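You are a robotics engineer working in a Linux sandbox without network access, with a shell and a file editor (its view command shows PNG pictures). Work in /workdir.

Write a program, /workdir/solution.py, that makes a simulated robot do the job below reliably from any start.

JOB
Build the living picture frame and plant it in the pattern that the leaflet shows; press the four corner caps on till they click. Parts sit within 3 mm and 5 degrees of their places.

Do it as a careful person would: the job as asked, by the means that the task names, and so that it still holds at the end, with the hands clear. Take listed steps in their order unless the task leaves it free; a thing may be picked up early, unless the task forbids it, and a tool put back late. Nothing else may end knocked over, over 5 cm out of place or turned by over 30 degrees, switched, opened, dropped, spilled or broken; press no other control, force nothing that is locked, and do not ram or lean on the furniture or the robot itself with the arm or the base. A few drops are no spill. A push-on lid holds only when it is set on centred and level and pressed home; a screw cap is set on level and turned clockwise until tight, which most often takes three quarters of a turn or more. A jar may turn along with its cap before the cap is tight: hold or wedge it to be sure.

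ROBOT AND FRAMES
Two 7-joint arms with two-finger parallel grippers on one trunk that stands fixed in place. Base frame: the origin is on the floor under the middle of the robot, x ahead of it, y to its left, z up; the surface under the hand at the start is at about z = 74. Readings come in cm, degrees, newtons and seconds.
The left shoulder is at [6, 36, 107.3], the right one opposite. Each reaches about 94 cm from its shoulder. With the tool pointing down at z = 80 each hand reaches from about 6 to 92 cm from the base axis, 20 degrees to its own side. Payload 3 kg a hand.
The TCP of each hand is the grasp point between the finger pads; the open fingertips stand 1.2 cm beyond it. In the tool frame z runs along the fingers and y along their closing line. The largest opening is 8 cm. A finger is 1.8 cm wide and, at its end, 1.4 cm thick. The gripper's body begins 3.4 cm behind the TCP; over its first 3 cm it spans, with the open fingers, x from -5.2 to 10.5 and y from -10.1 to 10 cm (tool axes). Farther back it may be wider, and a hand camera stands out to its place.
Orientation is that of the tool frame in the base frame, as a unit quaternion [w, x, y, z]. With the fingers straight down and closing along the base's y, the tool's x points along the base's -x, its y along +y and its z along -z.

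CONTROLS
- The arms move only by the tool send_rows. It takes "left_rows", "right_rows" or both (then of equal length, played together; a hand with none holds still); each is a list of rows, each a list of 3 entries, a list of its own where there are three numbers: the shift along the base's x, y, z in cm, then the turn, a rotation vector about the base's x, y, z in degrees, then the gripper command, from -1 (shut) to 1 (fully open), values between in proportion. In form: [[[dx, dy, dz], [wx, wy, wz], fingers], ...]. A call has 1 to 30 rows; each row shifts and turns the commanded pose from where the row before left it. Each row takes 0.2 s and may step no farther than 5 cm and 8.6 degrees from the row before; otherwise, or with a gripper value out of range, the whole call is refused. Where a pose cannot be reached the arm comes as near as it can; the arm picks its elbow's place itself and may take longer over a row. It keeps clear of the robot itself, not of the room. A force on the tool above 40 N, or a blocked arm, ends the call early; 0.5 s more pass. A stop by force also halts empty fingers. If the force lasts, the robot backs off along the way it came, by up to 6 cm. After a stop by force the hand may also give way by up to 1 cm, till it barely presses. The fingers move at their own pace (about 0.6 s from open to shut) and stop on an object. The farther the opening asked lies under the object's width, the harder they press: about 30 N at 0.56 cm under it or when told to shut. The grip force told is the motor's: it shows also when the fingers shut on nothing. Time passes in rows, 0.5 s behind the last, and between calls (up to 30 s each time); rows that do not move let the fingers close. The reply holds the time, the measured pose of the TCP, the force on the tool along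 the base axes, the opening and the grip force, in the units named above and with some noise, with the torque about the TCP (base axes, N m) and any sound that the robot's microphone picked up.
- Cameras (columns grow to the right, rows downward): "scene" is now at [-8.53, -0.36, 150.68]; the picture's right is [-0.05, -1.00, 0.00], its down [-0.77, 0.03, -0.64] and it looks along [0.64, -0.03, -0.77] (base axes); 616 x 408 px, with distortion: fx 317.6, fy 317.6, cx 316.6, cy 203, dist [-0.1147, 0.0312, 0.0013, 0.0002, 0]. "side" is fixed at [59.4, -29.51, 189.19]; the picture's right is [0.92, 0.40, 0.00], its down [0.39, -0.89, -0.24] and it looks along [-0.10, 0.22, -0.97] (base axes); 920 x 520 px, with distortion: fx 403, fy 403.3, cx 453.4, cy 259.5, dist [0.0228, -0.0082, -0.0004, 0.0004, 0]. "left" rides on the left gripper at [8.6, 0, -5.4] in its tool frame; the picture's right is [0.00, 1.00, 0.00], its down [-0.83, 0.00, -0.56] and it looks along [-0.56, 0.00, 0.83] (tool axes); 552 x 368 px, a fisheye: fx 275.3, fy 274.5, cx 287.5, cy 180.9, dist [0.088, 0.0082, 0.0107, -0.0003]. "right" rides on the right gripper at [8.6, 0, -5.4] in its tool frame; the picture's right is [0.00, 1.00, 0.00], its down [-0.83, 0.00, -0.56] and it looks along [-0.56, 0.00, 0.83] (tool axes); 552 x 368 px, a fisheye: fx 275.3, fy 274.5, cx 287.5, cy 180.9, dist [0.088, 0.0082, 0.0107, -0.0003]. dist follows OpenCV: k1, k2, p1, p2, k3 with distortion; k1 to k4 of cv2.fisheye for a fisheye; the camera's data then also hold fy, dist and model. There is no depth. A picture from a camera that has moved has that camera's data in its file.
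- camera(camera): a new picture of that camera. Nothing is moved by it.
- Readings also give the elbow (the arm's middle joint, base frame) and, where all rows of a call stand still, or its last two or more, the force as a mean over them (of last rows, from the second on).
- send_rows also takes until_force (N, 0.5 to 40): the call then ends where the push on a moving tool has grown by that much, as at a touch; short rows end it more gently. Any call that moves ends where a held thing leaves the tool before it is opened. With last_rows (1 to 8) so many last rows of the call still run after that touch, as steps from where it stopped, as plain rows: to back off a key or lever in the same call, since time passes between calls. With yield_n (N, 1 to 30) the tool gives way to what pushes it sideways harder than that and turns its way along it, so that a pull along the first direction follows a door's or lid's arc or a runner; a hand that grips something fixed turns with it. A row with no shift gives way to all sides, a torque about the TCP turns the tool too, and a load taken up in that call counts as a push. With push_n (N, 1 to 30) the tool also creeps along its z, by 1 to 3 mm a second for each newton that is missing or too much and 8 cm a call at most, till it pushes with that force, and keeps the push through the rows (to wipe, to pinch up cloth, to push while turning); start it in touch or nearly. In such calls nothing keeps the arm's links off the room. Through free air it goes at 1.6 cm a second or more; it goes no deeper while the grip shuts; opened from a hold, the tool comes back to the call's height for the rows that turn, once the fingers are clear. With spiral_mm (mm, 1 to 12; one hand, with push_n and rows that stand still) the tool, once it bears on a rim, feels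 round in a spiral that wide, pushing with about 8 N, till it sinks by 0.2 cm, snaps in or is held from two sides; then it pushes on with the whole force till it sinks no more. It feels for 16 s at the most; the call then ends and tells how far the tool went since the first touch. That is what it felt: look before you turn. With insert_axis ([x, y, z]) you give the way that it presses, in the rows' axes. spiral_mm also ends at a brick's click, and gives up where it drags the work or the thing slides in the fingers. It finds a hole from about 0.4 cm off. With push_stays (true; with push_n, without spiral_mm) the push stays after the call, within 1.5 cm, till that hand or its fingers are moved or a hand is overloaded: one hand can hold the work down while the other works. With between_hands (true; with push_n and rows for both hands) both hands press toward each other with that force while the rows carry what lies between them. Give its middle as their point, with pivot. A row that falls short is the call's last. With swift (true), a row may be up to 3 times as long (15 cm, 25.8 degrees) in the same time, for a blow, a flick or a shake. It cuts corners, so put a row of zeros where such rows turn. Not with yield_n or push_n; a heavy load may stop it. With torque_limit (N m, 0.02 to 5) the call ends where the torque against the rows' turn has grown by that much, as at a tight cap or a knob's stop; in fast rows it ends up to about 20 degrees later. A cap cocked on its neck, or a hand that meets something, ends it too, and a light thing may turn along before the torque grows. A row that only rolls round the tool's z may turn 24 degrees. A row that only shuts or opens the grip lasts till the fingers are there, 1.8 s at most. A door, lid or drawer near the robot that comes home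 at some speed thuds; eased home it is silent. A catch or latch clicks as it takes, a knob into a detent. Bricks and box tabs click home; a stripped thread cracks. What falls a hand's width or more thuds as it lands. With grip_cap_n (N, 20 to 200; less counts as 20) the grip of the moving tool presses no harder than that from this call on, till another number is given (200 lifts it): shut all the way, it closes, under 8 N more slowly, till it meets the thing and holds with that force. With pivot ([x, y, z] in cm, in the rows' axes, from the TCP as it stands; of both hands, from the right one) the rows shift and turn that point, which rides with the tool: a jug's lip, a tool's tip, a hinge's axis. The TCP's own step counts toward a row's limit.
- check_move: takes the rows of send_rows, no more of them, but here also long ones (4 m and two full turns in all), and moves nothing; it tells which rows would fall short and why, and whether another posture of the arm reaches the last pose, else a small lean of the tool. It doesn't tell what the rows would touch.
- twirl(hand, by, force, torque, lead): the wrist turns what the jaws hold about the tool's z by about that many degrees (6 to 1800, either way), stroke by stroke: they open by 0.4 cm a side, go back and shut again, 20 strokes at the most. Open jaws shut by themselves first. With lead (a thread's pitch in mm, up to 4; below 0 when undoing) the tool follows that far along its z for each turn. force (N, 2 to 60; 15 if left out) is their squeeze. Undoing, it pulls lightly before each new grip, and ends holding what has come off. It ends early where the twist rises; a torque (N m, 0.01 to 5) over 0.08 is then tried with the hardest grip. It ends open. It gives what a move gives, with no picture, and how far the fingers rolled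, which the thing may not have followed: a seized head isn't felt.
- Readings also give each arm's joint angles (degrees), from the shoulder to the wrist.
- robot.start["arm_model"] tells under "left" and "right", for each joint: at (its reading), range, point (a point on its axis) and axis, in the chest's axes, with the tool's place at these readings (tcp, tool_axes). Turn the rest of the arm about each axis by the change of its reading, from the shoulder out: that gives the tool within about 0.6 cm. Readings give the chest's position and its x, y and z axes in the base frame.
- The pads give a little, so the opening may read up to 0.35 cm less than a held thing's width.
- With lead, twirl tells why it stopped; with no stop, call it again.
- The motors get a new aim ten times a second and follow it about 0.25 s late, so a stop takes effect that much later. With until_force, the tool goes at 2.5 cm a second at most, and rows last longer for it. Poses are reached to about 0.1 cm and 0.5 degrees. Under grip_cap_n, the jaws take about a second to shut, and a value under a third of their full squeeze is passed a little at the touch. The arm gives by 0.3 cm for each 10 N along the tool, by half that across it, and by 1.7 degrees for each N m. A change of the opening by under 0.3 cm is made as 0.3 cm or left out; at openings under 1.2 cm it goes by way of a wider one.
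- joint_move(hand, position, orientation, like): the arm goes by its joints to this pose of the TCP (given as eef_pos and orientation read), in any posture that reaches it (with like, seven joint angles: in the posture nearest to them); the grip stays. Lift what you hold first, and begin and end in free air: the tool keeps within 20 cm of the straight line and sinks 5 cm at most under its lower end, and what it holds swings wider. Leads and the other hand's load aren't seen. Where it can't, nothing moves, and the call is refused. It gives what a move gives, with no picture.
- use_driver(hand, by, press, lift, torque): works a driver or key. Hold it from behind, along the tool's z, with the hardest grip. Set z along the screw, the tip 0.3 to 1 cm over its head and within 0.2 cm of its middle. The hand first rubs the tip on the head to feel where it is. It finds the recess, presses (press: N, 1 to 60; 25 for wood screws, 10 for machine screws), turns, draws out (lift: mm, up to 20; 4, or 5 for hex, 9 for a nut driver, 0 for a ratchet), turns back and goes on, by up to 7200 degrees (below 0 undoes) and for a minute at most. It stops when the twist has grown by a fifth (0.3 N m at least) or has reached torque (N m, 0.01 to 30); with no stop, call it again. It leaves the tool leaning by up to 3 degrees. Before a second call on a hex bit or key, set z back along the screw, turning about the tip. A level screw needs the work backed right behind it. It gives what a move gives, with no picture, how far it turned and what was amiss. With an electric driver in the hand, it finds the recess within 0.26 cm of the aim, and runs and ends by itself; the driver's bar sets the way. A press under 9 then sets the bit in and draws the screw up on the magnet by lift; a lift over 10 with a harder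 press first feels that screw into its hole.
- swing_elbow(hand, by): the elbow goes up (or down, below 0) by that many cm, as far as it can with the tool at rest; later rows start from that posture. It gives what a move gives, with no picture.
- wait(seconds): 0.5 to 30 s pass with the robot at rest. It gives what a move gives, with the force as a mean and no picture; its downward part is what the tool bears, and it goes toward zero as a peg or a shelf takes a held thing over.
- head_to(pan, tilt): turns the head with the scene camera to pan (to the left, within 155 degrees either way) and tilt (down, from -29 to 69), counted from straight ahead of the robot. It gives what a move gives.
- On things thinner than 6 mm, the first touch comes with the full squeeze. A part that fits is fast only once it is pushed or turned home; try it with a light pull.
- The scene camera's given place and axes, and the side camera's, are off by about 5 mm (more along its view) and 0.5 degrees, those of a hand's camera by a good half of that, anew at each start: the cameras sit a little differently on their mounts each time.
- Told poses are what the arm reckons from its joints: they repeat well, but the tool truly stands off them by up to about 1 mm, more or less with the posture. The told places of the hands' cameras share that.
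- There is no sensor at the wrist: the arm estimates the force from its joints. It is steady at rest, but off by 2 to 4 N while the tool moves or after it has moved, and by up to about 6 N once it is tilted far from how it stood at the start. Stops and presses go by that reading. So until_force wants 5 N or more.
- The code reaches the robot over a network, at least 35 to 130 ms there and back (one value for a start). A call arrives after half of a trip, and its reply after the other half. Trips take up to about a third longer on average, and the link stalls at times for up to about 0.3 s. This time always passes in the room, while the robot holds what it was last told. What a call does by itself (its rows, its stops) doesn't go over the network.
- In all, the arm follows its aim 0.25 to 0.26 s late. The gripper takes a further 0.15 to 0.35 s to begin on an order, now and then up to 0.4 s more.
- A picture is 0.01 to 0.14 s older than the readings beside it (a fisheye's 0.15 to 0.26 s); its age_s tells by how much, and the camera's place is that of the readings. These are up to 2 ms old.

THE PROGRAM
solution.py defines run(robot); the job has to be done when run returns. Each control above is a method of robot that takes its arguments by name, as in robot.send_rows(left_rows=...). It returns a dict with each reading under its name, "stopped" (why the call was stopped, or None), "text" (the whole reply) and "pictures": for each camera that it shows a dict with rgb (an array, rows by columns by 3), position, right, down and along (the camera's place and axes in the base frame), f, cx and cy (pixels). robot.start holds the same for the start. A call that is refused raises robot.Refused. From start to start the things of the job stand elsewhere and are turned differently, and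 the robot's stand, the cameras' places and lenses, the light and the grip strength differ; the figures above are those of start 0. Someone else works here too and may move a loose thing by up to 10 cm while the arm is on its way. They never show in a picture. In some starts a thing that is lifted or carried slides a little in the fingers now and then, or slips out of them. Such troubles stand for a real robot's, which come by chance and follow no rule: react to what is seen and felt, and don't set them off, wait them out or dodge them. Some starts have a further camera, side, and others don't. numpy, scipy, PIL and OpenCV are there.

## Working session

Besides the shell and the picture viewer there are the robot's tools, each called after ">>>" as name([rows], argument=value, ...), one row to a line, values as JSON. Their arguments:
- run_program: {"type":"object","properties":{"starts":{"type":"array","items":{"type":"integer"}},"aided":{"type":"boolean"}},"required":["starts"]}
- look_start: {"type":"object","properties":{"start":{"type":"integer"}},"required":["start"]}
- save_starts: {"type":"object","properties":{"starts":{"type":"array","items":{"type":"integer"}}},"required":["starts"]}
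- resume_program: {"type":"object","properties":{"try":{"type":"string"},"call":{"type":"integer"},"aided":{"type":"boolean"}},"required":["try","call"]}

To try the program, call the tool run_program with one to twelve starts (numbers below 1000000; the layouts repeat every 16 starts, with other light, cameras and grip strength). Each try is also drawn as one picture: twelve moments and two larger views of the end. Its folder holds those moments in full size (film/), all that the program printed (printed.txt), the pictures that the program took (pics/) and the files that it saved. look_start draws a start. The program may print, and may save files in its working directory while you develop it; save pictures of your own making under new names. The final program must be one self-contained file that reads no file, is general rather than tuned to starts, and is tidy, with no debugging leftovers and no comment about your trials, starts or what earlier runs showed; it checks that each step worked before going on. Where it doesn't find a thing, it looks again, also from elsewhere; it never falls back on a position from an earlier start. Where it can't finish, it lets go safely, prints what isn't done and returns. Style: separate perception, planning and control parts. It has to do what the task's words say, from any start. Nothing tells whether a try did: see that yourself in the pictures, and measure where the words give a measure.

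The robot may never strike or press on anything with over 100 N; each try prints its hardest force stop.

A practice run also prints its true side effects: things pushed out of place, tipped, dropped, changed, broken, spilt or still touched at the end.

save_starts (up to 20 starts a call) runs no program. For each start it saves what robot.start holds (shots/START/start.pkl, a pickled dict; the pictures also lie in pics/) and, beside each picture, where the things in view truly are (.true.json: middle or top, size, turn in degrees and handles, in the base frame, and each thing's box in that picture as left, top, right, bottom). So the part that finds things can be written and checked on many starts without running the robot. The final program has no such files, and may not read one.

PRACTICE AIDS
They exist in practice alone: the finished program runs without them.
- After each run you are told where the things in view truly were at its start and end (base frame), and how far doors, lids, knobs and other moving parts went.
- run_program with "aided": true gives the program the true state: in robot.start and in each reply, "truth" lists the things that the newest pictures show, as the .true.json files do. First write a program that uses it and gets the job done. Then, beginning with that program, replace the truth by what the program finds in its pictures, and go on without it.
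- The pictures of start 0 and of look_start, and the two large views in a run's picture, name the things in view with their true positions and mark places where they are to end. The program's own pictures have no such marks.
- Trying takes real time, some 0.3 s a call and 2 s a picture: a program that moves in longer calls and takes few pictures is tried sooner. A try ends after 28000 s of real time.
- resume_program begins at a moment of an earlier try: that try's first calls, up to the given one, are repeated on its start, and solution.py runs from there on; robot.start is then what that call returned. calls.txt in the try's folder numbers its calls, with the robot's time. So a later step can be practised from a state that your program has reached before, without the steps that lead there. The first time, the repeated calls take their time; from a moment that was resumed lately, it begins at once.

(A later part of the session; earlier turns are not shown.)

```bash
cd /workdir; tail -n 22 src/50_scene.py; echo ------; cat src/60_plan.py
```

```text
        for motion, spread, credit in [(np.zeros(6), (*snug, 0.01, 0.01, square), 0.1)] if unturned else guesses:
            borders, edges = ((14, 7), (6, 3, 2)) if motion[2] else ((), (5, 3, 2))
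            pose = fit_pose(kind, pads @ small_motion(motion) @ in_pads, [view], spread, borders, edges, blockers, pads)
            moved = inverse(pads) @ pose @ inverse(in_pads)
            doubt = 0.02 * small_size(moved) + np.minimum(0.25 * np.abs([moved[0, 3], min(moved[2, 3], 0)]), 0.1).sum()
            fits.append((agreement(kind, pose, [view], blockers) + credit - doubt, pose))
        score, pose = max(fits, key=lambda fit: fit[0])
        if score > 0.5:
            part.pose = pose

    def examine(self, slot, part, views, board):
        """Whether the pictures show the part sitting in the slot; its pose is set to their best fit."""
        kind, blockers = slot.kind, self.blockers(part).grown(-0.05) + BOARD.body.grown(-0.05).moved(board)
        seat = board @ slot.pose
        spread = (0.3, 0.3, 0.3, *np.full(3, max(1.5, 8 / kind.half[0])))
        guesses = [(0.0, (0.12, 0.12, 0.03, 0.5, 0.5, 2), 0.12)] + [(rise, spread, 0.0) for rise in slot.catches]
        fits = [fit_pose(kind, raised(seat, rise), views, spread, (), (5, 3, 2), blockers) for rise, spread, _ in guesses]
        scores = [agreement(kind, pose, views, blockers) + guess[2] for pose, guess in zip(fits, guesses)]
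        part.pose = fits[np.argmax(scores)]
        plant = name_plants([leaf_colour(Part(PLUG, seat), views, Boxes())], PLANTS)[0] if kind is PLUG else ""
        shown = [measure(kind, part.pose, views, blockers) for measure in (agreement, filling)]
        return np.greater(shown, slot.proof).all() and plant == slot.plant and slot.holds(board, part.pose)
------
# ======================================================================
# Planning
# ======================================================================

HOVER = 6.5             # how far the open hand stays back from a part for the last look
CARRY_LEVEL = 6.8       # of a carried part's lowest point, over the board
PLUG_DROPS = (2.5, 2.9, 3.3)  # the fingers fit neither into a cell nor between plants: a plug is let go from here
LEAST_GAP = 0.1
HANDS_APART = 1.0
PRESSES_PER_SLOT = 3
# The tilts from which a cap or a plug that is let go topples the right way, and what speaks against each.
TO_ITS_SIDE, TO_ITS_FOOT = {90: 0.0, 100: 0.8, 110: 5.0}, {0: 0.0, 10: 0.8, 20: 1.6, 30: 2.4}


def tool_attitude(yaw, pitch=0.0):
    return turn(Z, yaw) @ turn(Y, pitch) @ POINTING_DOWN


def drawn_back(poses, length=HOVER):
    return poses @ shift(0, 0, -length)


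class Reach:
    """What one arm can do, by a simple model in which its elbow stands over the line from shoulder to wrist."""
    UPPER_ARM, FOREARM, WRIST_OFFSET, HAND = 32.7, 39.3, 8.8, 20.7

    def __init__(self, shoulder):
        self.shoulder, self.side = np.asarray(shoulder, float), np.sign(shoulder[1])
        self.setbacks = []      # tool poses that did not work out

    def yaw_and_roll(self, poses):
        """The tool's yaw, counted so that the arm can follow it, and the roll that it asks of the wrist."""
        out = drawn_back(poses, self.HAND)[..., :3, 3] - self.shoulder
        bearing = np.degrees(np.arctan2(out[..., 1], out[..., 0]))
        axes = poses @ POINTING_DOWN.T
        yaw = np.degrees(np.arctan2(axes[..., 1, 0] - axes[..., 0, 1], axes[..., 0, 0] + axes[..., 1, 1]))
        roll = (yaw - bearing + 45 * self.side + 180) % 360 - 180 - 45 * self.side
        return bearing + roll, roll

    def posture(self, poses):
        """How far the wrist is from the shoulder, how steeply the upper arm rises, and how far the wrist bends down."""
        out, axis = drawn_back(poses, self.HAND)[..., :3, 3] - self.shoulder, poses[..., :3, 2]
        wrist = out - self.WRIST_OFFSET * unit(out - axis * (out * axis).sum(-1, keepdims=True))
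        stretch, slope = np.linalg.norm(wrist, axis=-1), 90 - angle_between(wrist, Z)
        at_shoulder, at_wrist = (np.degrees(np.arccos(np.clip((a * a + stretch ** 2 - b * b) / (2 * a * stretch), -1, 1)))
                                 for a, b in itertools.permutations((self.UPPER_ARM, self.FOREARM)))
        dip = np.degrees(np.arctan2(-axis[..., 2], (axis * unit(wrist * (1, 1, 0))).sum(-1)))
        return stretch, slope + at_shoulder, dip + slope - at_wrist - 12

    def strain(self, poses):
        """A cost for each tool pose, endless where the arm cannot take it or its elbow would swing out behind."""
        stretch, rise, bend = self.posture(poses)
        roll, tilt = self.yaw_and_roll(poses)[1], angle_between(poses[..., :3, 2], -Z)
        twist = np.abs(roll + 45 * self.side)
        excesses = ((stretch - np.clip(stretch, 28, 65)) / 3.5, roll / 140, tilt / 25, np.maximum(twist - 120, 0) / 20,
                    np.maximum(rise - 88, 0) / 6, np.minimum(bend - 8, 0) / 12)
        cost = np.square(excesses).sum(0)
        for setback in self.setbacks:
            cost += 2 * np.exp(-np.square((poses - setback)[..., :3, :] / (0.4, 0.4, 0.4, 2.0)).sum((-2, -1)))
        possible = (stretch > 23.5) & (stretch < 70.8) & (twist < 152) & (tilt < 56) & (rise < 104) & (bend > -25)
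        return np.where(possible, cost, np.inf)

    def sweep(self, waypoints):
        """Closely spaced poses along straight lines through the waypoints."""
        yaws = self.yaw_and_roll(np.array(waypoints))[0]
        states = np.array([np.r_[pose[:3, 3], rotation_vector(pose @ inverse(tool_attitude(yaw))), yaw]
                           for pose, yaw in zip(waypoints, yaws)])
        dense = [states[:1]]
        for start, end in zip(states, states[1:]):
            count = int(max(np.linalg.norm((end - start)[:3]), np.linalg.norm((end - start)[3:]) / 3)) + 1
            dense.append(np.linspace(start, end, count + 1)[1:])
        dense = np.concatenate(dense)
        return small_motion(dense[:, :6]) @ tool_attitude(dense[:, 6])


def find_route(reach, start, goal, body, obstacles, inner_x):
    """A free path for the hand and its load: straight, over the top, or round by the robot's side."""
    top = max(start[2, 3], goal[2, 3])
    for rise, inward in [(None, False), *itertools.product((0, 3, 7), (False, True)), (14, True), (22, False)]:
        via = [] if rise is None else [raised(pose, top + rise - pose[2, 3]) for pose in (start, goal)]
        if inward:
            via[1:1] = [shift(min(inner_x - pose[0, 3], 0), 0, 0) @ pose for pose in via]
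        path = reach.sweep([start, *via, goal])
        gaps = body.clearance(obstacles, path, 2.5)
        wanted = np.ones(len(path))     # the gap, which may be less near either end and straight over it
        for end in (0, -1):
            away = path[:, :3, 3] - path[end, :3, 3]
            wanted = np.min([wanted, gaps[end] - 0.15 + np.linalg.norm(away, axis=1) / 4,
                             LEAST_GAP + np.linalg.norm(away[:, :2], axis=1) / 4], axis=0)
        strain = reach.strain(path)
        if (gaps >= wanted).all() and (np.isfinite(strain).all() or not np.isfinite(strain[0])):
            return path
    return None


def carrying_pose(arm, tool, level):
    """The pose over this one at which the load clears everything, even if it should slide and tip in the fingers."""
    corners = arm.load.kind.solid.corners().reshape(-1, 3)
    held = carry(inverse(arm.grasp), corners)
    sag = min(0.7 + 0.4 * np.abs(held[:, 0]).max(), 6.0)
    poses = [raised(tool, level + CARRY_LEVEL + room - carry(tool, held)[:, 2].min()) for room in (sag, sag / 2, 0)]
    return min(poses, key=lambda pose: max(arm.reach.strain(pose), 6))


def showing_pose(arm, tool, things):
    """A pose near this one at which the hand's camera has the bare mat behind the near end of a held slat."""
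    held = carry(inverse(arm.grasp), arm.load.kind.edges[:, 0])
    end = held[held[:, 0] > held[:, 0].max() - 2.2]
    marks = np.concatenate([end + X * slide for slide in (-1, 1)])
    eye, options = CAMERA_MOUNT[:3, 3], []
    for ahead, aside in itertools.product(range(0, 13, 2), (0, -3, 3)):
        pose = shift((ahead * tool[:3, 0] + aside * tool[:3, 1]) * (1, 1, 0)) @ tool
        busy = things.hide(carry(pose, eye), carry(pose, eye + 40 * unit(marks - eye))).mean()
        options.append((6 * busy + 0.05 * (ahead + abs(aside)) + 0.5 * max(arm.reach.strain(pose), 4), pose))
    return min(options, key=lambda option: option[0])[1]


def vantage(reach, target, span, yaw, pitch, obstacles):
    """A tool pose whose camera looks at the target from about this direction and distance, or None."""
    for extra, turned, lowered in sorted(itertools.product((0, 4, 9), (1, 0.6, 0.2), (0, 10, 20, 30, 40)),
                                         key=lambda change: 2 * change[0] + 50 * (1 - change[1]) + change[2]):
        camera = make_pose((tool_attitude(yaw * turned, pitch - lowered) @ CAMERA_MOUNT)[:3, :3], target)
        pose = drawn_back(camera, span + extra) @ inverse(CAMERA_MOUNT)
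        if reach.strain(pose) < 7 and hand_boxes(8.0).clearance(obstacles, pose[None])[0] > 1.5:
            return pose
    return None


@dataclass(eq=False)
class Grips:
    """The ways to hold a part across one of its widths: tool poses in its frame, and what speaks against each."""
    width: float
    tools: np.ndarray
    costs: np.ndarray


@cache
def grips_of(kind):
    closings = [[Y]] if kind is PLUG else [[Y], [Z, -Z]]
    return [grips_across(kind, axes) for axes in closings]


def grips_across(kind, closings):
    width = 2 * kind.half @ np.abs(closings[0])
    count = int((kind.half[0] - 0.9) / 0.7)
    offsets = 0.7 * np.arange(-count, count + 1) if kind.is_slat else np.arange(-2, 3) * 0.3 * kind.half[0] ** 0.5
    tools, costs = [], []
    for closing, lean, (rank, bite) in itertools.product(closings, range(0, 360, 10), enumerate(kind.bites)):
        approach = carry(turn(closing, lean), X)
        if abs(approach[0]) > (0.7 if kind.is_slat else 0.0 if closing[2] else 1.0) + 1e-6:
            continue
        surface = np.min(kind.half / np.maximum(np.abs(approach), 1e-6))
        axes = np.array([np.cross(closing, approach), closing, approach]).T
        sideways, reluctance = (X, 0.2) if kind.is_slat else (axes[:, 0], 4.0)
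        for offset in offsets:
            tools.append(make_pose(axes, offset * sideways + approach * (bite - FINGERTIP - surface)))
            costs.append(0.5 * rank + reluctance * offset ** 2 / kind.half[0])
    tools, costs = np.array(tools), np.array(costs)
    pads = [plane_grid(shift(0, side * (width / 2 - 0.3), 0.3) @ turn(X, 90), 0.8, 0.8, 0.2).reshape(-1, 3)
            for side in (-1, 1)]
    contact = np.min([(kind.bearing or kind.body).contain(carry(tools, pad).reshape(-1, 3)).reshape(len(tools), -1).mean(1)
                      for pad in pads], axis=0)
    near_end = carry(inverse(tools), kind.body.corners().reshape(-1, 3))[..., 0].max(1)
    costs += 1.0 - contact / contact.max() + 4.0 * (near_end > 8.35) + 0.4 * (kind.is_slat & (near_end < 5))
    keep = (contact > 0.3 * contact.max()) & ((PALM + CAMERA_BODY).clearance(kind.solid, tools) > 0.15)
    return Grips(width, tools[keep], costs[keep])


def seating_grips(kind):
    """The grips for putting a part into its slot. A plug is dropped in, so the hand must not lean much over it."""
    if kind is not PLUG:
        return grips_of(kind)
    (grips,) = grips_of(kind)
    steep = angle_between(grips.tools[:, :3, 2], -Z) < 25
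    return [Grips(grips.width, grips.tools[steep], grips.costs[steep])]


def shoulder_grips(bench, cap):
    """Ways to lift a cap that barely shows over the mat's edge, with the lowest corner of the pads."""
    leans = np.arange(-40, 41, 5)
    over_mat = carry(inverse(bench.site), cap.place)[2] + BOARD_THICKNESS
    heights = LEAST_GAP + 0.04 + 0.15 * np.abs(np.sin(np.radians(leans))) - over_mat
    tools = [shift(0, 0, height) @ tool_attitude(0, lean) @ shift(0.75 * np.sign(lean), 0, -FINGERTIP)
             for lean, height in zip(leans, heights)]
    return Grips(2 * CAP.half[1], np.array(tools), np.full(len(tools), 5.0))


def corner_grips():
    """Ways to lift a plug that lies on its side in the mouth of a cell: by a corner of its soil, past the leaves."""
    tools = [turn(Z, 45) @ shift(2.75, 0, 0) @ turn(Z, lean) @ turn(Y, -90) @ turn(Z, roll) @ shift(0, 0, 0.9 - FINGERTIP)
             for lean in range(-30, 31, 10) for roll in (90, -90)]
    return Grips(2 * PLUG.half[2], np.array(tools), np.full(len(tools), 5.0))


@dataclass(eq=False)
class Leg:
    """One hand's share in moving a part: how it holds the part, and where it takes it."""
    arm: "Arm"
    grasp: np.ndarray
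    width: float
    opening: float
    goal: np.ndarray
    cost: float
    skew: float = 0.0

    def tool_at(self, part):
        return part.pose @ turn(X, self.skew) @ self.grasp


def release_opening(kind, width):
    return width + (0.3 if kind is PLUG else 0.9)


def rate_grips(reach, grips, poses, opening, obstacles):
    """For each pose of a part and each grip, what it costs to have the hand there and to come and go."""
    tools = poses[:, None] @ grips.tools
    stages = (tools, drawn_back(tools), raised(tools, HOVER))
    costs, downward = np.full(tools.shape[:2], np.inf), tools[..., 2, 2] < -0.5
    costs[downward] = np.max([reach.strain(stage[downward]) for stage in stages], axis=0)
    near, hand = obstacles.near(poses[:, :3, 3].mean(0), 45), hand_boxes(opening)
    for stage in stages:
        fit = np.isfinite(costs)
        gaps = hand.clearance(near, stage[fit], 1.0)
        costs[fit] += np.where(gaps > LEAST_GAP, 0.25 / (np.abs(gaps) + 0.15) - 0.25 / 1.15, np.inf)
    return costs


def pick_options(arm, part, grips, obstacles):
    """For each grip: the cost of taking the part so, the twin of its pose that is meant, and the opening.

    A slat at the end of the arm's reach is taken askew; the closing fingers then tip it a little.
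    """
    kind = part.kind
    ways = [(0, 2.2, 0.0), (0, 1.3, 0.4), (0, 0.7, 1.2)]
    if kind.is_slat and np.linalg.norm((part.place - arm.reach.shoulder)[:2]) > 76:
        ways += [(skew, 3.0, abs(skew) / 6) for skew in (-20, -14, -8, 8, 14, 20)]
    skews, margins, _ = np.array(ways).T
    eyes = (drawn_back((part.pose @ kind.twins)[:, None] @ grips.tools) @ CAMERA_MOUNT)[..., :3, 3]
    near, marks = obstacles.near(part.place, 20), carry(part.pose, rectangle(*0.7 * kind.half[:2], 0))
    unseen = sum(near.hide(mark, eyes.reshape(-1, 3)) for mark in marks).reshape(eyes.shape[:2])
    costs = np.concatenate([rate_grips(arm.reach, grips, part.pose @ turn(X, skew) @ kind.twins,
                                       grips.width + margin, obstacles) + extra + unseen for skew, margin, extra in ways])
    way, twin = np.divmod(costs.argmin(0), kind.symmetry)
    return costs.min(0) + grips.costs, kind.twins[twin], grips.width + margins[way], skews[way]


def place_options(arm, kind, grips, goals, obstacles):
    """For each grip: the cost of setting the part down so, and the goal that suits it."""
    poses, extras = map(np.array, zip(*goals))
    costs = rate_grips(arm.reach, grips, poses, release_opening(kind, grips.width), obstacles) + extras[:, None]
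    return costs.min(0), poses[costs.argmin(0)]


def plan_direct(arms, part, goals, obstacles, all_grips):
    """The best single leg that takes a part to one of the goals, each a pose with a cost; or None."""
    legs = []
    for arm, grips in itertools.product(arms, all_grips):
        taking, twins, openings, skews = pick_options(arm, part, grips, obstacles)
        if np.isfinite(taking).any():
            placing, poses = place_options(arm, part.kind, grips, goals, obstacles)
            best = (taking + placing).argmin()
            crossing = np.maximum(-arm.reach.side * part.place[1], 0) / 6
            legs.append(Leg(arm, twins[best] @ grips.tools[best], grips.width, openings[best],
                            poses[best] @ inverse(twins[best]), (taking + placing)[best] + crossing, skews[best]))
    return min((leg for leg in legs if np.isfinite(leg.cost)), key=lambda leg: leg.cost, default=None)


def plan_handover(arms, part, goals, obstacles, meeting):
    """Two legs that roll a slat over by passing it from hand to hand at the meeting point; or None."""
    kind, plans = part.kind, []
    for (giver, taker), (given, taken) in itertools.product((arms, arms[::-1]), itertools.permutations(grips_of(kind))):
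        taking, twins, openings, skews = pick_options(giver, part, given, obstacles)
        placing, poses = place_options(taker, kind, taken, goals, obstacles)
        if not (np.isfinite(taking).any() and np.isfinite(placing).any()):
            continue
        opening = taken.width + 2.2
        for yaw, roll in itertools.product(range(0, 360, 45), (45, 135, 225, 315)):
            middle = shift(meeting) @ turn(Z, yaw) @ turn(X, roll)
            costs = []
            for arm, grips, cost in ((giver, given, taking), (taker, taken, placing + taken.costs)):
                tools = middle @ grips.tools
                own_side = drawn_back(tools, Reach.HAND)[:, 1, 3] * arm.reach.side > 4
                costs.append(cost + np.where(own_side, arm.reach.strain(tools), np.inf))
            seconds = np.flatnonzero(np.isfinite(costs[1]))
            for first in np.argsort(costs[0])[:min(25, np.isfinite(costs[0]).sum()) * bool(len(seconds))]:
                other = hand_boxes(given.width + 2.2).moved(given.tools[first])
                gaps = hand_boxes(opening).clearance(other, taken.tools[seconds], 3.0)
                totals = costs[0][first] + costs[1][seconds] + np.where(gaps > HANDS_APART, 3.0 - gaps, np.inf)
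                second, twin = seconds[totals.argmin()], twins[first]
                plans.append([Leg(giver, twin @ given.tools[first], given.width, openings[first],
                                  middle @ inverse(twin), totals.min(), skews[first]),
                              Leg(taker, twin @ taken.tools[second], taken.width, opening,
                                  poses[second] @ inverse(twin), 0.0)])
    return min((legs for legs in plans if np.isfinite(legs[0].cost)), key=lambda legs: legs[0].cost, default=None)


def slot_goals(slot, board):
    drops = PLUG_DROPS if slot.kind is PLUG else (0.0,)
    return [(raised(board @ slot.pose @ twin, drop), 0.6 * rank)
            for rank, drop in enumerate(drops) for twin in slot.kind.twins]


def free_spots(scene, part):
    """Poses of the part upright on free places of the mat, roomy ones near the board and the robot first."""
    bench, kind, obstacles = scene.bench, part.kind, scene.obstacles(part)
    x0, x1, y0, y1 = np.add(bench.mat, (5, -5, 6, -6))
    spots = np.array([bench.site @ shift(x, y, kind.half[2] - BOARD_THICKNESS) @ turn(Z, yaw)
                      for x in np.arange(x0, x1, 2.0) for y in np.arange(y0, y1, 2.0)
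                      for yaw in ((0, 90) if kind.is_slat else (0,))])
    x, y = (kind.half[0] + 1.5, 4.2) if kind.is_slat else (kind.half[0] + 2.5, kind.half[0] + 2.5)
    room = Boxes([shift(0, 0, 2.5)], [(x, y, 2.2 + kind.half[2])])
    ends = carry(inverse(bench.site) @ spots, np.array([X, -X]) * kind.half[0])[..., 0]
    spots = spots[(room.clearance(obstacles, spots, 0.5) > 0) & (ends.min(1) > bench.mat[0] + 1)]
    cramped = sum(room.grown((margin, margin, 0)).clearance(obstacles, spots, 0.5) < 0 for margin in (2, 4, 6, 8))
    local = carry(inverse(bench.site), spots[:, :3, 3])
    costs = np.hypot(local[:, 0] + 8, 0.5 * local[:, 1]) + 0.2 * np.abs(spots[:, 1, 3] - part.place[1])
    costs += cramped * (5.0 if kind is CAP else 1.0)
    chosen = []
    for spot in spots[np.argsort(costs)]:
        if len(chosen) < 8 and all(distance(spot, other) > 6 for other in chosen):
            chosen.append(spot)
    return chosen


def resting_goals(bench, part, spot):
    """Ways to leave a part on a spot so that it ends upright, or at least nearer to that."""
    kind = part.kind
    if kind.is_slat:
        rolls = (90, -90) if part.tilt > 135 else (0,)
        attitudes = [(twin @ turn(X, roll), 0.0) for twin in kind.twins for roll in rolls]
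    else:
        tilts = TO_ITS_SIDE if part.tilt > 135 else TO_ITS_FOOT if part.tilt > 30 else {0: 0.0}
        attitudes = [(turn(Z, yaw) @ turn(Y, side * tilt), cost)
                     for yaw in range(0, 360, 45) for tilt, cost in tilts.items() for side in (-1, 1)]
    return [(grounded(bench, kind, spot @ attitude), cost) for attitude, cost in attitudes]


def shifting_goals(bench, part, spot):
    """Ways to leave a part on a spot with the same side up; flat if the hand can manage that."""
    goals = []
    for pose, cost in ((laid_flat(bench, part.kind, part.pose), 0.0), (part.pose, 3.0)):
        turned = turned_in_place(make_pose(pose[:3, :3], spot[:3, 3]), turn(Z, np.arange(0, 360, 15)))
        goals += [(goal, cost) for goal in grounded(bench, part.kind, turned)
                  if not part.kind.is_slat or abs(unit(goal[:2, 0]) @ spot[:2, 0]) > 0.99]
    return goals


def with_twins(kind, goals):
    """The goals, each in the two of its like attitudes in which the fingers close most nearly level."""
    return [(twin, cost) for goal, cost in goals for twin in sorted(goal @ kind.twins, key=lambda pose: abs(pose[2, 1]))[:2]]


@dataclass(eq=False)
class Transfer:
    """How a part is to be moved: into a slot, or without one to a better place or attitude."""
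    part: Part
    legs: list
    slot: Slot = None


@dataclass(eq=False)
class Press:
    """How a part that stands in the mouth of its slot is to be pushed home with the shut fingertips."""
    part: Part
    arm: "Arm"
    tool: np.ndarray
    depth: float
    slot: Slot


def plan_straight_in(scene, arms, pairs):
    for slot in dict.fromkeys(slot for slot, _ in pairs):
        goals, grips = slot_goals(slot, scene.bench.board), seating_grips(slot.kind)
        plans = [Transfer(part, [leg], slot) for own, part in pairs if own is slot and part.tilt < 45
                 and (leg := plan_direct(arms, part, goals, scene.obstacles(part), grips))]
        if plans:
            return min(plans, key=lambda plan: plan.legs[0].cost)
    return None


def plan_by_stages(scene, arms, slot, part):
    """The first move for a part that one hand cannot take into its slot in one go; or None."""
    bench = scene.bench
    meeting = (np.clip(bench.board[0, 3] - 8, 50, 57), 0.0, bench.level + 20)
    goals, obstacles = slot_goals(slot, bench.board), scene.obstacles(part)
    rolled = part.kind.is_slat and part.tilt > 45
    if rolled and (legs := plan_handover(arms, part, goals, obstacles, meeting)):
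        return Transfer(part, legs, slot)
    spots = (spot for spot in free_spots(scene, part)
             if plan_direct(arms, Part(part.kind, spot), goals, obstacles, seating_grips(part.kind)))
    for spot in itertools.islice(spots, 3):
        resting = resting_goals(bench, part, spot)
        if rolled and (legs := plan_handover(arms, part, resting, obstacles, meeting)):
            return Transfer(part, legs)
        if not rolled and (leg := plan_direct(arms, part, resting, obstacles, grips_of(part.kind))):
            return Transfer(part, [leg])
    return None


def plan_shift(scene, arms, part):
    """A move that takes a part, as it lies, to a free spot; or None."""
    grips = list(grips_of(part.kind))
    if part.kind is CAP and not scene.bench.on_mat(part.place):
        grips.append(shoulder_grips(scene.bench, part))
    if part.kind is PLUG:
        grips.append(corner_grips())
    for spot in [spot for spot in free_spots(scene, part) if distance(spot, part.pose) > 3][:4]:
        goals = with_twins(part.kind, shifting_goals(scene.bench, part, spot))
        if leg := plan_direct(arms, part, goals, scene.obstacles(part), grips):
            return Transfer(part, [leg])
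    return None


def plan_press(scene, arms, slot, part):
    """A push on the highest place of a part's top, if the part stands in the mouth of this slot; or None."""
    seat = scene.bench.board @ slot.pose
    offset, turned = (part.pose - seat)[:3, 3], slot.misfit(scene.bench.board, part.pose)[1]
    if np.linalg.norm(offset[:2]) > (1.2 if part.kind is PLUG else 0.5) or offset[2] > part.kind.entry - 0.5 \
            or turned > (15 if part.kind.is_slat else 55 if part.kind is PLUG else 30) or slot.presses >= PRESSES_PER_SLOT:
        return None
    x, y, z = part.kind.half
    spots = rectangle(x - 0.4, y - 0.4, z) if part.kind is PLUG else rectangle(max(x - 2.5, 0), 0, z)
    point = max(carry(part.pose, spots), key=lambda spot: spot[2])
    poses = np.array([drawn_back(shift(point) @ tool_attitude(yaw, pitch), FINGERTIP + 0.016 * abs(pitch))
                      for yaw in range(-90, 91, 15) for pitch in (0, -10, -20, -30)])
    gaps = hand_boxes(0.0).clearance(scene.obstacles(part), raised(poses, 0.4), 1.0)
    costs = np.array([arm.reach.strain(raised(poses, 4)) + arm.reach.strain(poses) for arm in arms])
    costs += np.where(gaps > LEAST_GAP, 1.0 - gaps, np.inf)
    arm, pose = np.unravel_index(costs.argmin(), costs.shape)
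    return Press(part, arms[arm], poses[pose], point[2] - seat[2, 3] - z, slot) if np.isfinite(costs.min()) else None


def lies_in_the_way(scene, part):
    """Whether a loose part rests on the board, on the frame or on a part that is wanted now."""
    loose = scene.loose
    beneath = boxes_of(other for other in scene.parts if other is not part
                       and (other not in loose or any(slot.takes(other) for slot in scene.open_slots)))
    beneath += BOARD.solid.moved(scene.bench.board)
    over_board = scene.bench.ground(part.place) == scene.bench.level
    return over_board or part.kind.body.clearance(beneath, raised(part.pose, -0.8)[None])[0] < -0.4


def candidate_plans(scene, arms):
    """What could be done next, the most pressing first; None stands for what cannot be done."""
    for slot in scene.open_slots:
        parts = [slot.part] if slot.part else filter(slot.takes, scene.loose)
        yield from (plan_press(scene, arms, slot, part) for part in parts)
    in_the_way = sorted((part for part in scene.loose if lies_in_the_way(scene, part)), key=lambda part: -part.place[2])
    for parts in [[part] for part in in_the_way] + [scene.loose]:
        pairs = [(slot, part) for slot in scene.open_slots for part in parts if not slot.part and slot.takes(part)]
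        yield plan_straight_in(scene, arms, pairs)
        first_slots = {part: slot for slot, part in reversed(pairs)}
        yield from (plan_by_stages(scene, arms, slot, part) for part, slot in first_slots.items())
        yield from (plan_shift(scene, arms, part) for part in (parts if len(parts) == 1 else first_slots))


def plan_next(scene, arms):
    return next(filter(None, candidate_plans(scene, arms)), None)


def lay_down_goals(scene, arm):
    """Where the hand could leave the part that it holds, the best first: on free spots, or else right under it."""
    part, hand = arm.load, hand_boxes(arm.width + 0.9)
    options = [goal for spot in free_spots(scene, part) for goal in shifting_goals(scene.bench, part, spot)]
    goals, costs = map(np.array, zip(*options, (grounded(scene.bench, part.kind, part.pose), 20.0)))
    gaps = hand.clearance(scene.obstacles(part), goals @ arm.grasp, 0.5)
    return goals[np.argsort(costs + arm.reach.strain(goals @ arm.grasp) - 20 * gaps)[:12]]
```

```bash
cd /workdir; cat src/70_control.py src/75_skills.py
```

```text
# ======================================================================
# Control: one arm
# ======================================================================

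STRIDE, SWIVEL = 3.2, 7.5   # the longest shift and turn of a row in free air
TOUCH, FIRM = 8.0, 25.0     # newtons
PRESS_STEP = 0.22
GENTLE_GRIP, FULL_GRIP = 20, 200
USUAL_POSTURE = [10, -5, 0, 135, 0, 55, 10]


class Mishap(Exception):
    """A step did not go as planned. It names the place that is worth a new look, and a part that got lost."""

    def __init__(self, message, place=None, lost=None):
        super().__init__(message)
        self.place, self.lost = place, lost


class Stranger(Mishap):
    """Something that is not on the list of parts lies where the hand is to go."""


def steps_between(poses):
    return np.c_[np.diff(poses[:, :3, 3], axis=0), rotation_vector(poses[1:] @ inverse(poses[:-1]))]


def pace_out(path, stride):
    """The shifts and turns of rows that follow the path, with a soft start and a soft end."""
    steps = steps_between(path)
    effort = np.maximum(np.linalg.norm(steps[:, :3], axis=1) / stride, np.linalg.norm(steps[:, 3:], axis=1) / SWIVEL)
    spent = np.r_[0, np.cumsum(effort + 1e-9)]
    for count in itertools.count(1):
        speeds = np.minimum(0.4 * np.minimum(np.arange(count) + 1, np.arange(count, 0, -1)), 1)
        if speeds.sum() >= spent[-1]:
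            break
    marks = np.interp(np.r_[0, np.cumsum(speeds)] * spent[-1] / speeds.sum(), spent, np.arange(len(path)))
    index = np.minimum(marks.astype(int), len(steps) - 1)
    rest = small_motion(steps[index] * (marks - index)[:, None])
    return steps_between(make_pose(rest[:, :3, :3] @ path[index, :3, :3], path[index, :3, 3] + rest[:, :3, 3]))


def part_way(start, end, share):
    step = inverse(start) @ end
    return start @ small_motion(share * np.r_[step[:3, 3], rotation_vector(step)])


def between_pads(kind, pose):
    """Where closing fingers leave a part that had this pose in the tool's frame: centred and square to them."""
    poses = pose @ kind.twins
    axes = np.concatenate([poses[:, :3, :3], -poses[:, :3, :3]]).transpose(0, 2, 1).reshape(-1, 3)
    pose = turned_in_place(pose, swing(axes[axes[:, 1].argmax()], Y))
    return shift(0, -pose[1, 3], 0) @ pose


class Arm:
    """An arm with its gripper and its camera, and the part that it holds."""

    def __init__(self, robot, name):
        self.robot, self.name = robot, name
        self.reach = Reach(np.add(robot.start["arm_model"][name]["point"][1], robot.start["chest position"]))
        self.eye = Eye()
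        self.bias = np.zeros(3)          # where this arm reckons the board to be, less where the scene has it
        self.load, self.grasp, self.held_width = None, np.eye(4), 0.0
        self.first_view = None           # of a plug that it has taken level
        self.heard = ""
        self.read(robot.start)
        self.opening = self.width

    @property
    def body(self):
        """The hand and its load, in the tool's frame."""
        load = self.load.kind.solid.moved(inverse(self.grasp)) if self.load else Boxes()
        return hand_boxes(max(self.width, self.opening)) + load

    def rise_over(self, goal):
        """How far the held part stands over this pose."""
        return (self.load.pose - goal)[2, 3]

    def read(self, reply):
        attitude = Rotation.from_quat(np.roll(reply[f"{self.name}_orientation"], -1)).as_matrix()
        self.pose = make_pose(attitude, reply[f"{self.name}_eef_pos"])
        self.width, self.force = reply[f"{self.name}_grip_width"], np.array(reply[f"{self.name}_ft_force"])
        self.winding = abs(reply[f"{self.name}_joint angles"][2])
        self.stopped = reply.get("stopped") or ""
        self.heard += " ".join(line for line in reply.get("text", "").splitlines() if "heard" in line)
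        if part := self.load:
            part.pose = self.pose @ inverse(self.grasp)
            if self.width < self.held_width - 0.5 or "left the tool" in self.stopped:
                self.load = None
                raise Mishap(f"the {part.kind.name} slipped out of the fingers", part.place, part)

    def send(self, steps, **options):
        grip = float(np.clip(self.opening / 4 - 1, -1, 1))
        rows = [[step[:3], step[3:], grip] for step in np.asarray(steps, float).tolist()]
        for first in range(0, len(rows), 30):
            self.read(self.robot.send_rows(**{f"{self.name}_rows": rows[first:first + 30]}, **options))
            if self.stopped:
                break

    def follow(self, path, stride=STRIDE):
        self.send(pace_out(path, stride))
        if not self.stopped and distance(self.pose, path[-1]) > 0.4:
            self.send(pace_out(np.array([self.pose, path[-1]]), stride))
        if self.stopped or distance(self.pose, path[-1]) > 1.0:
            self.reach.setbacks.append(path[-1])
            raise Mishap(f"the {self.name} arm did not get through: {self.stopped or 'it fell short'}")

    def go(self, goal, stride=STRIDE):
        self.follow(np.array([self.pose, goal]), stride)

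    def raise_elbow(self):
        with suppress(self.robot.Refused):
            self.read(self.robot.swing_elbow(hand=self.name, by=20))

    def unwind(self, goal):
        """Goes to the goal by the joints, into the arm's usual posture."""
        orientation = np.roll(Rotation.from_matrix(goal[:3, :3]).as_quat(), 1).tolist()
        with suppress(self.robot.Refused):
            self.read(self.robot.joint_move(hand=self.name, position=goal[:3, 3].tolist(), orientation=orientation,
                                            like=USUAL_POSTURE))

    def feel(self, goal, force=TOUCH, stride=0.3):
        """Moves towards the goal until something pushes back this hard; tells whether something did."""
        self.send(pace_out(np.array([self.pose, goal]), stride), until_force=force)
        return bool(self.stopped)

    def feel_for_way(self):
        """Bears down lightly and feels round in a small spiral until what the hand holds sinks in."""
        self.send(np.zeros((4, 6)), push_n=10, spiral_mm=2.5, insert_axis=[0, 0, -1])

    def bear_down(self, force):
        """Presses down until something snaps home or this force is reached, and eases off again."""
        steps, self.stopped = 0, ""
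        while "snap" not in self.heard and not self.stopped and steps < 12 and self.force[2] < force:
            self.send([(0, 0, -PRESS_STEP, 0, 0, 0)])
            steps += 1
        if steps > 1 and not self.stopped:
            self.send([(0, 0, (steps - 1) * PRESS_STEP, 0, 0, 0)])

    def settle(self):
        for _ in range(4):
            before = self.pose
            self.read(self.robot.wait(seconds=0.6))
            if distance(before, self.pose) < 0.05:
                break

    def look(self):
        self.settle()
        picture = self.robot.camera(camera=self.name)["pictures"][self.name]
        return View(picture, self.eye, self.pose[:3, 3], self.width)

    def set_opening(self, opening, **options):
        self.opening = opening
        self.send(np.zeros((1, 6)), **options)

    def take_hold(self, part, width):
        """Shuts the fingers on a part and checks its width."""
        self.set_opening(0.0, grip_cap_n=GENTLE_GRIP if part.kind is PLUG else FULL_GRIP)
        self.settle()
        if not -0.4 < self.width - width < 0.3:
            raise Mishap(f"the fingers did not close on the {part.kind.name}", part.place, part)
        self.load, self.held_width = part, self.width
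        self.grasp = inverse(between_pads(part.kind, inverse(self.pose) @ part.pose))
        self.first_view = self.look() if part.kind is PLUG and part.tilt < 3 else None

    def holds_plug_true(self, view):
        """Whether the hand holds a plug that stood level when it was taken and has not moved in the fingers since."""
        return self.first_view is not None and speck_drift(self.load, self.first_view, view) < 2.2

    def let_go(self, opening):
        self.load = None
        self.set_opening(opening)
# ======================================================================
# Control: what the two hands can do
# ======================================================================

NUDGES = np.array([(0, 0, 0), (0, 0, 0), (0.07, 0.07, 0), (-0.07, -0.07, 0)])   # the aims tried for a tight fit
# The last steps down to a slot: their heights, and the share of the arm's error that each takes out.
APPROACH = ((1.5, 1), (1.1, 1), (0.7, 1 / 2), (0.35, 1 / 3))
RETAKES = 3


class Hands:
    """Moves both arms about the scene: to look, to pick parts up and to put them in."""

    def __init__(self, arms, scene):
        self.arms, self.scene, self.bench = arms, scene, scene.bench

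    def other(self, arm):
        return self.arms[arm is self.arms[0]]

    def nearest(self, point):
        return min(self.arms, key=lambda arm: np.linalg.norm(arm.reach.shoulder - point))

    def board_for(self, arm):
        return shift(arm.bias) @ self.bench.board

    def follow_board(self, arm, view, unsure):
        """Corrects the board's pose from a close picture; tells whether the board is still about there."""
        board = self.scene.board_in([view], self.board_for(arm), unsure.grown(0.6))
        if board is not None:
            self.scene.move_board(shift(-arm.bias) @ board)
        return board is not None

    def surroundings(self, arm):
        other = self.other(arm)
        return self.scene.obstacles(arm.load) + self.bench.clutter + other.body.moved(other.pose)

    def route(self, arm, goal):
        return find_route(arm.reach, arm.pose, goal, arm.body, self.surroundings(arm), self.bench.site[0, 3] - 10)

    def travel(self, arm, goal, opening=None):
        if opening is not None:
            arm.opening = opening
        if (path := self.route(arm, goal)) is None:
            raise Mishap(f"there is no free way for the {arm.name} hand")
        if arm.winding > 22:
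            arm.raise_elbow()
        arm.follow(path)

    def unwind(self, arm):
        """If an empty arm has wound its shoulder round, takes its hand into free air and straightens the arm there."""
        if arm.winding > 22:
            arm.raise_elbow()
        if arm.winding > 45 and not arm.load:
            free = shift(52, self.bench.site[1, 3] + 24 * arm.reach.side, self.bench.level + 25) @ POINTING_DOWN
            with suppress(Mishap):
                self.travel(arm, free)
            if arm.winding > 45 and arm.pose[2, 3] > self.bench.level + 17:
                arm.unwind(free)

    def park(self, arm):
        home = shift(50, self.bench.site[1, 3] + 42 * arm.reach.side, self.bench.level + 22) @ POINTING_DOWN
        if distance(arm.pose, home) > 2:
            self.unwind(arm)
            self.travel(arm, home)

    def make_ready(self, arm):
        self.park(self.other(arm))
        self.unwind(arm)

    def look_at(self, arm, target, span, yaw, pitch):
        """A picture of the target from about this distance and direction, as a list that is empty without one."""
        self.make_ready(arm)
        arm.opening = 8.0
        pose = vantage(arm.reach, target, span, yaw, pitch, self.surroundings(arm))
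        if pose is None or (path := self.route(arm, pose)) is None:
            return []
        arm.follow(path)
        return [arm.look()]

    def look_around(self, arm, target, span, start=0):
        """Pictures of the target from four sides."""
        side = arm.reach.side
        directions = ((0, 25), (side * 75, 5), (0, -15), (side * -70, 5))
        return [view for yaw, pitch in directions for view in self.look_at(arm, target, span, yaw + start, pitch)]

    def touch_board(self, arm, board):
        """The height of the board's top, felt with the shut fingers."""
        contact = raised(board @ shift(-3.5, 0, 0) @ POINTING_DOWN, FINGERTIP)
        self.travel(arm, raised(contact, 8), 0.0)
        arm.go(raised(contact, 1.5))
        touched = arm.feel(raised(contact, -1.2), stride=0.2)
        level = arm.pose[2, 3] - FINGERTIP
        arm.go(raised(contact, 8))
        return level if touched and abs(level - board[2, 3]) < 1.0 else None

    def back_off(self, arm, height=HOVER):
        """Takes the hand up, or back along its fingers if they are open and lean far."""
        tilted = not arm.load and angle_between(arm.pose[:3, 2], -Z) > 35
        arm.go(drawn_back(arm.pose, height) if tilted else raised(arm.pose, height), 1.6)

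    # ---------------------------------------------------------------- taking a part

    def pick(self, leg, part, wary=True):
        arm, scene = leg.arm, self.scene
        self.travel(arm, drawn_back(leg.tool_at(part)), leg.opening)
        view, expected = arm.look(), part.pose
        if not scene.track(part, view):
            raise Mishap(f"the {part.kind.name} is no longer where it was", part.place, part)
        if wary and scene.stranger_near(part.place, view):
            raise Stranger(f"something new lies by the {part.kind.name}", part.place)
        tool = leg.tool_at(part)
        free = hand_boxes(leg.opening).clearance(scene.obstacles(part), tool[None])[0] > 0
        if not free or distance(expected, part.pose) > 0.5 or part.lean_to(expected) > 12:
            raise Mishap(f"the {part.kind.name} lies otherwise than planned for")
        self.grasp(leg, part)
        self.lift_out(arm)
        self.lift_clear(arm)

    def grasp(self, leg, part):
        arm, tool = leg.arm, leg.tool_at(part)
        arm.go(drawn_back(tool, HOVER - 0.8))
        if arm.feel(drawn_back(tool, 0.6), stride=0.5) or arm.feel(tool) and distance(arm.pose, tool) > 0.25:
            raise Mishap(f"the fingers met something on their way to the {part.kind.name}", part.place)
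        arm.take_hold(part, leg.width)

    def lift_out(self, arm):
        """Lifts the held part a little. If it is stuck in the frame and takes that along, it is put back and let go."""
        part, start = arm.load, arm.pose
        arm.go(raised(start, 1.8), 0.6)
        in_frame = part.kind.is_slat and self.bench.ground(part.place) == self.bench.level
        if in_frame and not self.follow_board(arm, arm.look(), part.boxes):
            arm.feel(start)
            arm.let_go(release_opening(part.kind, arm.width))
            raise Mishap(f"the {part.kind.name} is stuck in the frame", part.place, part)

    def lift_clear(self, arm):
        high = carrying_pose(arm, arm.pose, self.bench.level)
        if (high - arm.pose)[2, 3] > 0.5:
            arm.go(high, 2.0)

    def check_load(self, arm):
        """Takes a picture and reads from it how the part sits in the fingers."""
        view = arm.look()
        self.scene.track_held(arm.load, view, self.scene.blockers(arm.load), arm.holds_plug_true(view))
        arm.grasp = inverse(arm.load.pose) @ view.tool
        return view

    def hand_over(self, first, second, part):
        giver, taker = first.arm, second.arm
        self.travel(giver, first.goal @ giver.grasp)
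        self.check_load(giver)
        self.travel(taker, drawn_back(second.tool_at(part)), second.opening)
        if not self.scene.track(part, taker.look(), hand_boxes(giver.width).moved(giver.pose)):
            raise Mishap(f"the {taker.name} hand cannot see the {part.kind.name} that it is to take")
        self.grasp(second, part)
        giver.let_go(first.opening)
        giver.go(drawn_back(giver.pose), 1.6)
        self.park(giver)

    # ---------------------------------------------------------------- putting a part down

    def hover_over(self, arm, goal):
        """Brings the load over its goal, and sees on the way how it sits in the fingers; gives the last picture."""
        high = carrying_pose(arm, goal @ arm.grasp, self.bench.level)
        if arm.load.kind.is_slat:
            showing = showing_pose(arm, high, self.scene.things(arm.load))
            self.travel(arm, high if self.route(arm, showing) is None else showing)
            self.check_load(arm)
            lowest = arm.load.kind.solid.moved(goal).corners()[..., 2].min()
            high = raised(goal @ arm.grasp, self.bench.level + CARRY_LEVEL - lowest)
        self.travel(arm, high)
        return self.check_load(arm)

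    def set_down(self, arm, goal):
        self.hover_over(arm, goal)
        arm.go(raised(goal @ arm.grasp, 2.5), 2.0)
        self.leave(arm, raised(goal @ arm.grasp, -0.4))

    def leave(self, arm, tool):
        """Lowers the load towards this pose of the tool until it rests on something, and lets go of it."""
        if arm.feel(tool):
            arm.go(raised(arm.pose, 0.3))
        arm.let_go(release_opening(arm.load.kind, arm.width))
        self.back_off(arm)

    def lay_down(self, arm):
        """Leaves the load on a free spot that the hand can get to, or else where it is."""
        self.park(self.other(arm))
        for goal in lay_down_goals(self.scene, arm):
            if self.route(arm, carrying_pose(arm, goal @ arm.grasp, self.bench.level)) is not None:
                return self.set_down(arm, goal)
        self.leave(arm, raised(grounded(self.bench, arm.load.kind, arm.load.pose) @ arm.grasp, -0.4))

    def line_up(self, arm, slot, goal):
        """Brings the held part just over its way into the slot; turns its goal from the board's frame into the arm's."""
        if not self.follow_board(arm, self.hover_over(arm, self.board_for(arm) @ goal), arm.load.boxes):
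            raise Mishap("the board is not where it was", self.bench.board[:3, 3])
        entry = slot.kind.entry + (slot.pose - goal)[2, 3]
        goal = self.board_for(arm) @ goal
        for height, gain in APPROACH:
            aim = raised(goal @ arm.grasp, entry + height)
            if arm.feel(part_way(raised(arm.pose, (aim - arm.pose)[2, 3]), aim, gain), stride=0.5):
                raise Mishap(f"something is in the way of the {slot}", goal[:3, 3])
        return goal

    def put_in(self, arm, slot, goal):
        part, width, slot.tried = arm.load, arm.held_width, True
        seat_it = {LONG_SIDE: self.seat_side, SHORT_SIDE: self.seat_side, CAP: self.seat_cap, PLUG: self.lower_plug,
                   LONG_DIVIDER: self.seat_divider, SHORT_DIVIDER: self.seat_divider}[slot.kind]
        for nudge in NUDGES:
            aim = self.line_up(arm, slot, shift(nudge - PLAY * slot.outwards) @ goal)
            arm.heard = ""
            if seat_it(arm, slot, aim):
                break
            self.lift_out(arm)
            arm.go(raised(arm.pose, max(slot.kind.entry + 1 - arm.rise_over(aim), 0.3)), 0.6)
            self.lift_clear(arm)
        else:
            raise Mishap(f"the {slot} does not go in", aim[:3, 3])
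        if slot.kind is CAP and "snap" in arm.heard:
            self.scene.seat(slot, part)
            slot.clicked = True
        arm.let_go(release_opening(slot.kind, width + 0.05))
        arm.settle()
        self.back_off(arm)
        if not slot.done:
            self.check_seat(arm, slot, part)

    def hangs_level(self, arm):
        """Whether a picture shows the held slat level; one that is caught by one end tips in the fingers."""
        seen = Part(arm.load.kind, arm.load.pose)
        self.scene.track_held(seen, arm.look(), self.scene.blockers(arm.load))
        return abs(seen.pose[2, 0]) * 2 * seen.kind.half[0] < 0.6

    def lower_into(self, arm, goal, height=-0.5, drift=np.zeros(3)):
        """Lowers the held part to this height over its goal; tells whether it came to bear on a rim before."""
        caught = arm.feel(shift(drift + Z * (height - arm.rise_over(goal))) @ arm.pose)
        return caught and 0.3 < arm.rise_over(goal) < arm.load.kind.entry + 0.3 and "snap" not in arm.heard

    def seat_side(self, arm, slot, goal):
        """Threads a side on its pins and slides it down them. Once it is on, it is not pulled back: it might jam."""
        kind, outwards = slot.kind, self.bench.board[:3, :3] @ slot.outwards
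        if self.lower_into(arm, goal, kind.entry - 0.3 - 0.04 * kind.half[0]) and self.hangs_level(arm):
            arm.feel_for_way()
        depth = kind.entry - arm.rise_over(goal)
        if depth < 0.25 or depth < 1.2 and not self.hangs_level(arm):
            return False
        arm.send([(*(PLAY + 0.06) * outwards, 0, 0, 0)])
        if self.lower_into(arm, goal, drift=0.08 * outwards) and self.hangs_level(arm):
            arm.feel_for_way()
        arm.go(raised(arm.pose, 0.15))
        return True

    def seat_divider(self, arm, slot, goal):
        """Lowers a divider between the sides, and lets it feel its way into the groove or the notch down there."""
        if self.lower_into(arm, goal) and arm.rise_over(goal) < (0.7 if slot.kind is LONG_DIVIDER else 1.9):
            arm.feel_for_way()
        seated = arm.rise_over(goal) < 0.25
        if seated:
            arm.go(raised(arm.pose, 0.15))
        return seated

    def seat_cap(self, arm, slot, goal):
        if self.lower_into(arm, goal):
            arm.feel_for_way()
        on_pin = arm.rise_over(goal) < 0.45 or "snap" in arm.heard
        if on_pin:
            arm.bear_down(FIRM)
        return on_pin

    def lower_plug(self, arm, slot, goal):
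        """Lowers a plug into the mouth of its cell. One that is not let go level lands off the middle."""
        if slot.retakes < RETAKES and not arm.holds_plug_true(arm.look()):
            slot.retakes += 1
            raise Mishap(f"the {slot} may hang askew and has to be taken anew")
        if arm.feel(raised(arm.pose, -arm.rise_over(goal))):
            arm.go(raised(arm.pose, 0.3))
        return arm.rise_over(goal) < 0.7

    def check_seat(self, arm, slot, part):
        """Looks whether a part sits in its slot, from other sides too if one picture leaves doubt."""
        views = [arm.look()]
        self.follow_board(arm, views[0], slot.kind.solid.moved(self.bench.board @ slot.pose))
        board = self.board_for(arm)
        for turned in (None, 60, -60):
            if turned:
                views += self.look_at(arm, raised(board @ slot.pose, 2)[:3, 3], 19, turned, 15)
            if self.scene.examine(slot, part, views, board):
                return self.scene.seat(slot, part)
        raise Mishap(f"the {slot} does not sit in its place", part.place, part)

    def press(self, plan):
        """Sets the shut fingertips on a part and presses it down; tells whether they met it."""
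        arm, tool, kind = plan.arm, plan.tool, plan.part.kind
        self.make_ready(arm)
        self.travel(arm, raised(tool, 4), 0.0)
        arm.heard = ""
        touched = arm.feel(raised(tool, -plan.depth - 0.8))
        if touched and kind.is_slat and (arm.pose - tool)[2, 3] + plan.depth > 0.3:
            arm.feel_for_way()
        if touched and kind is CAP:
            arm.bear_down(FIRM)
        arm.go(raised(tool, HOVER), 1.6)
        return touched
```

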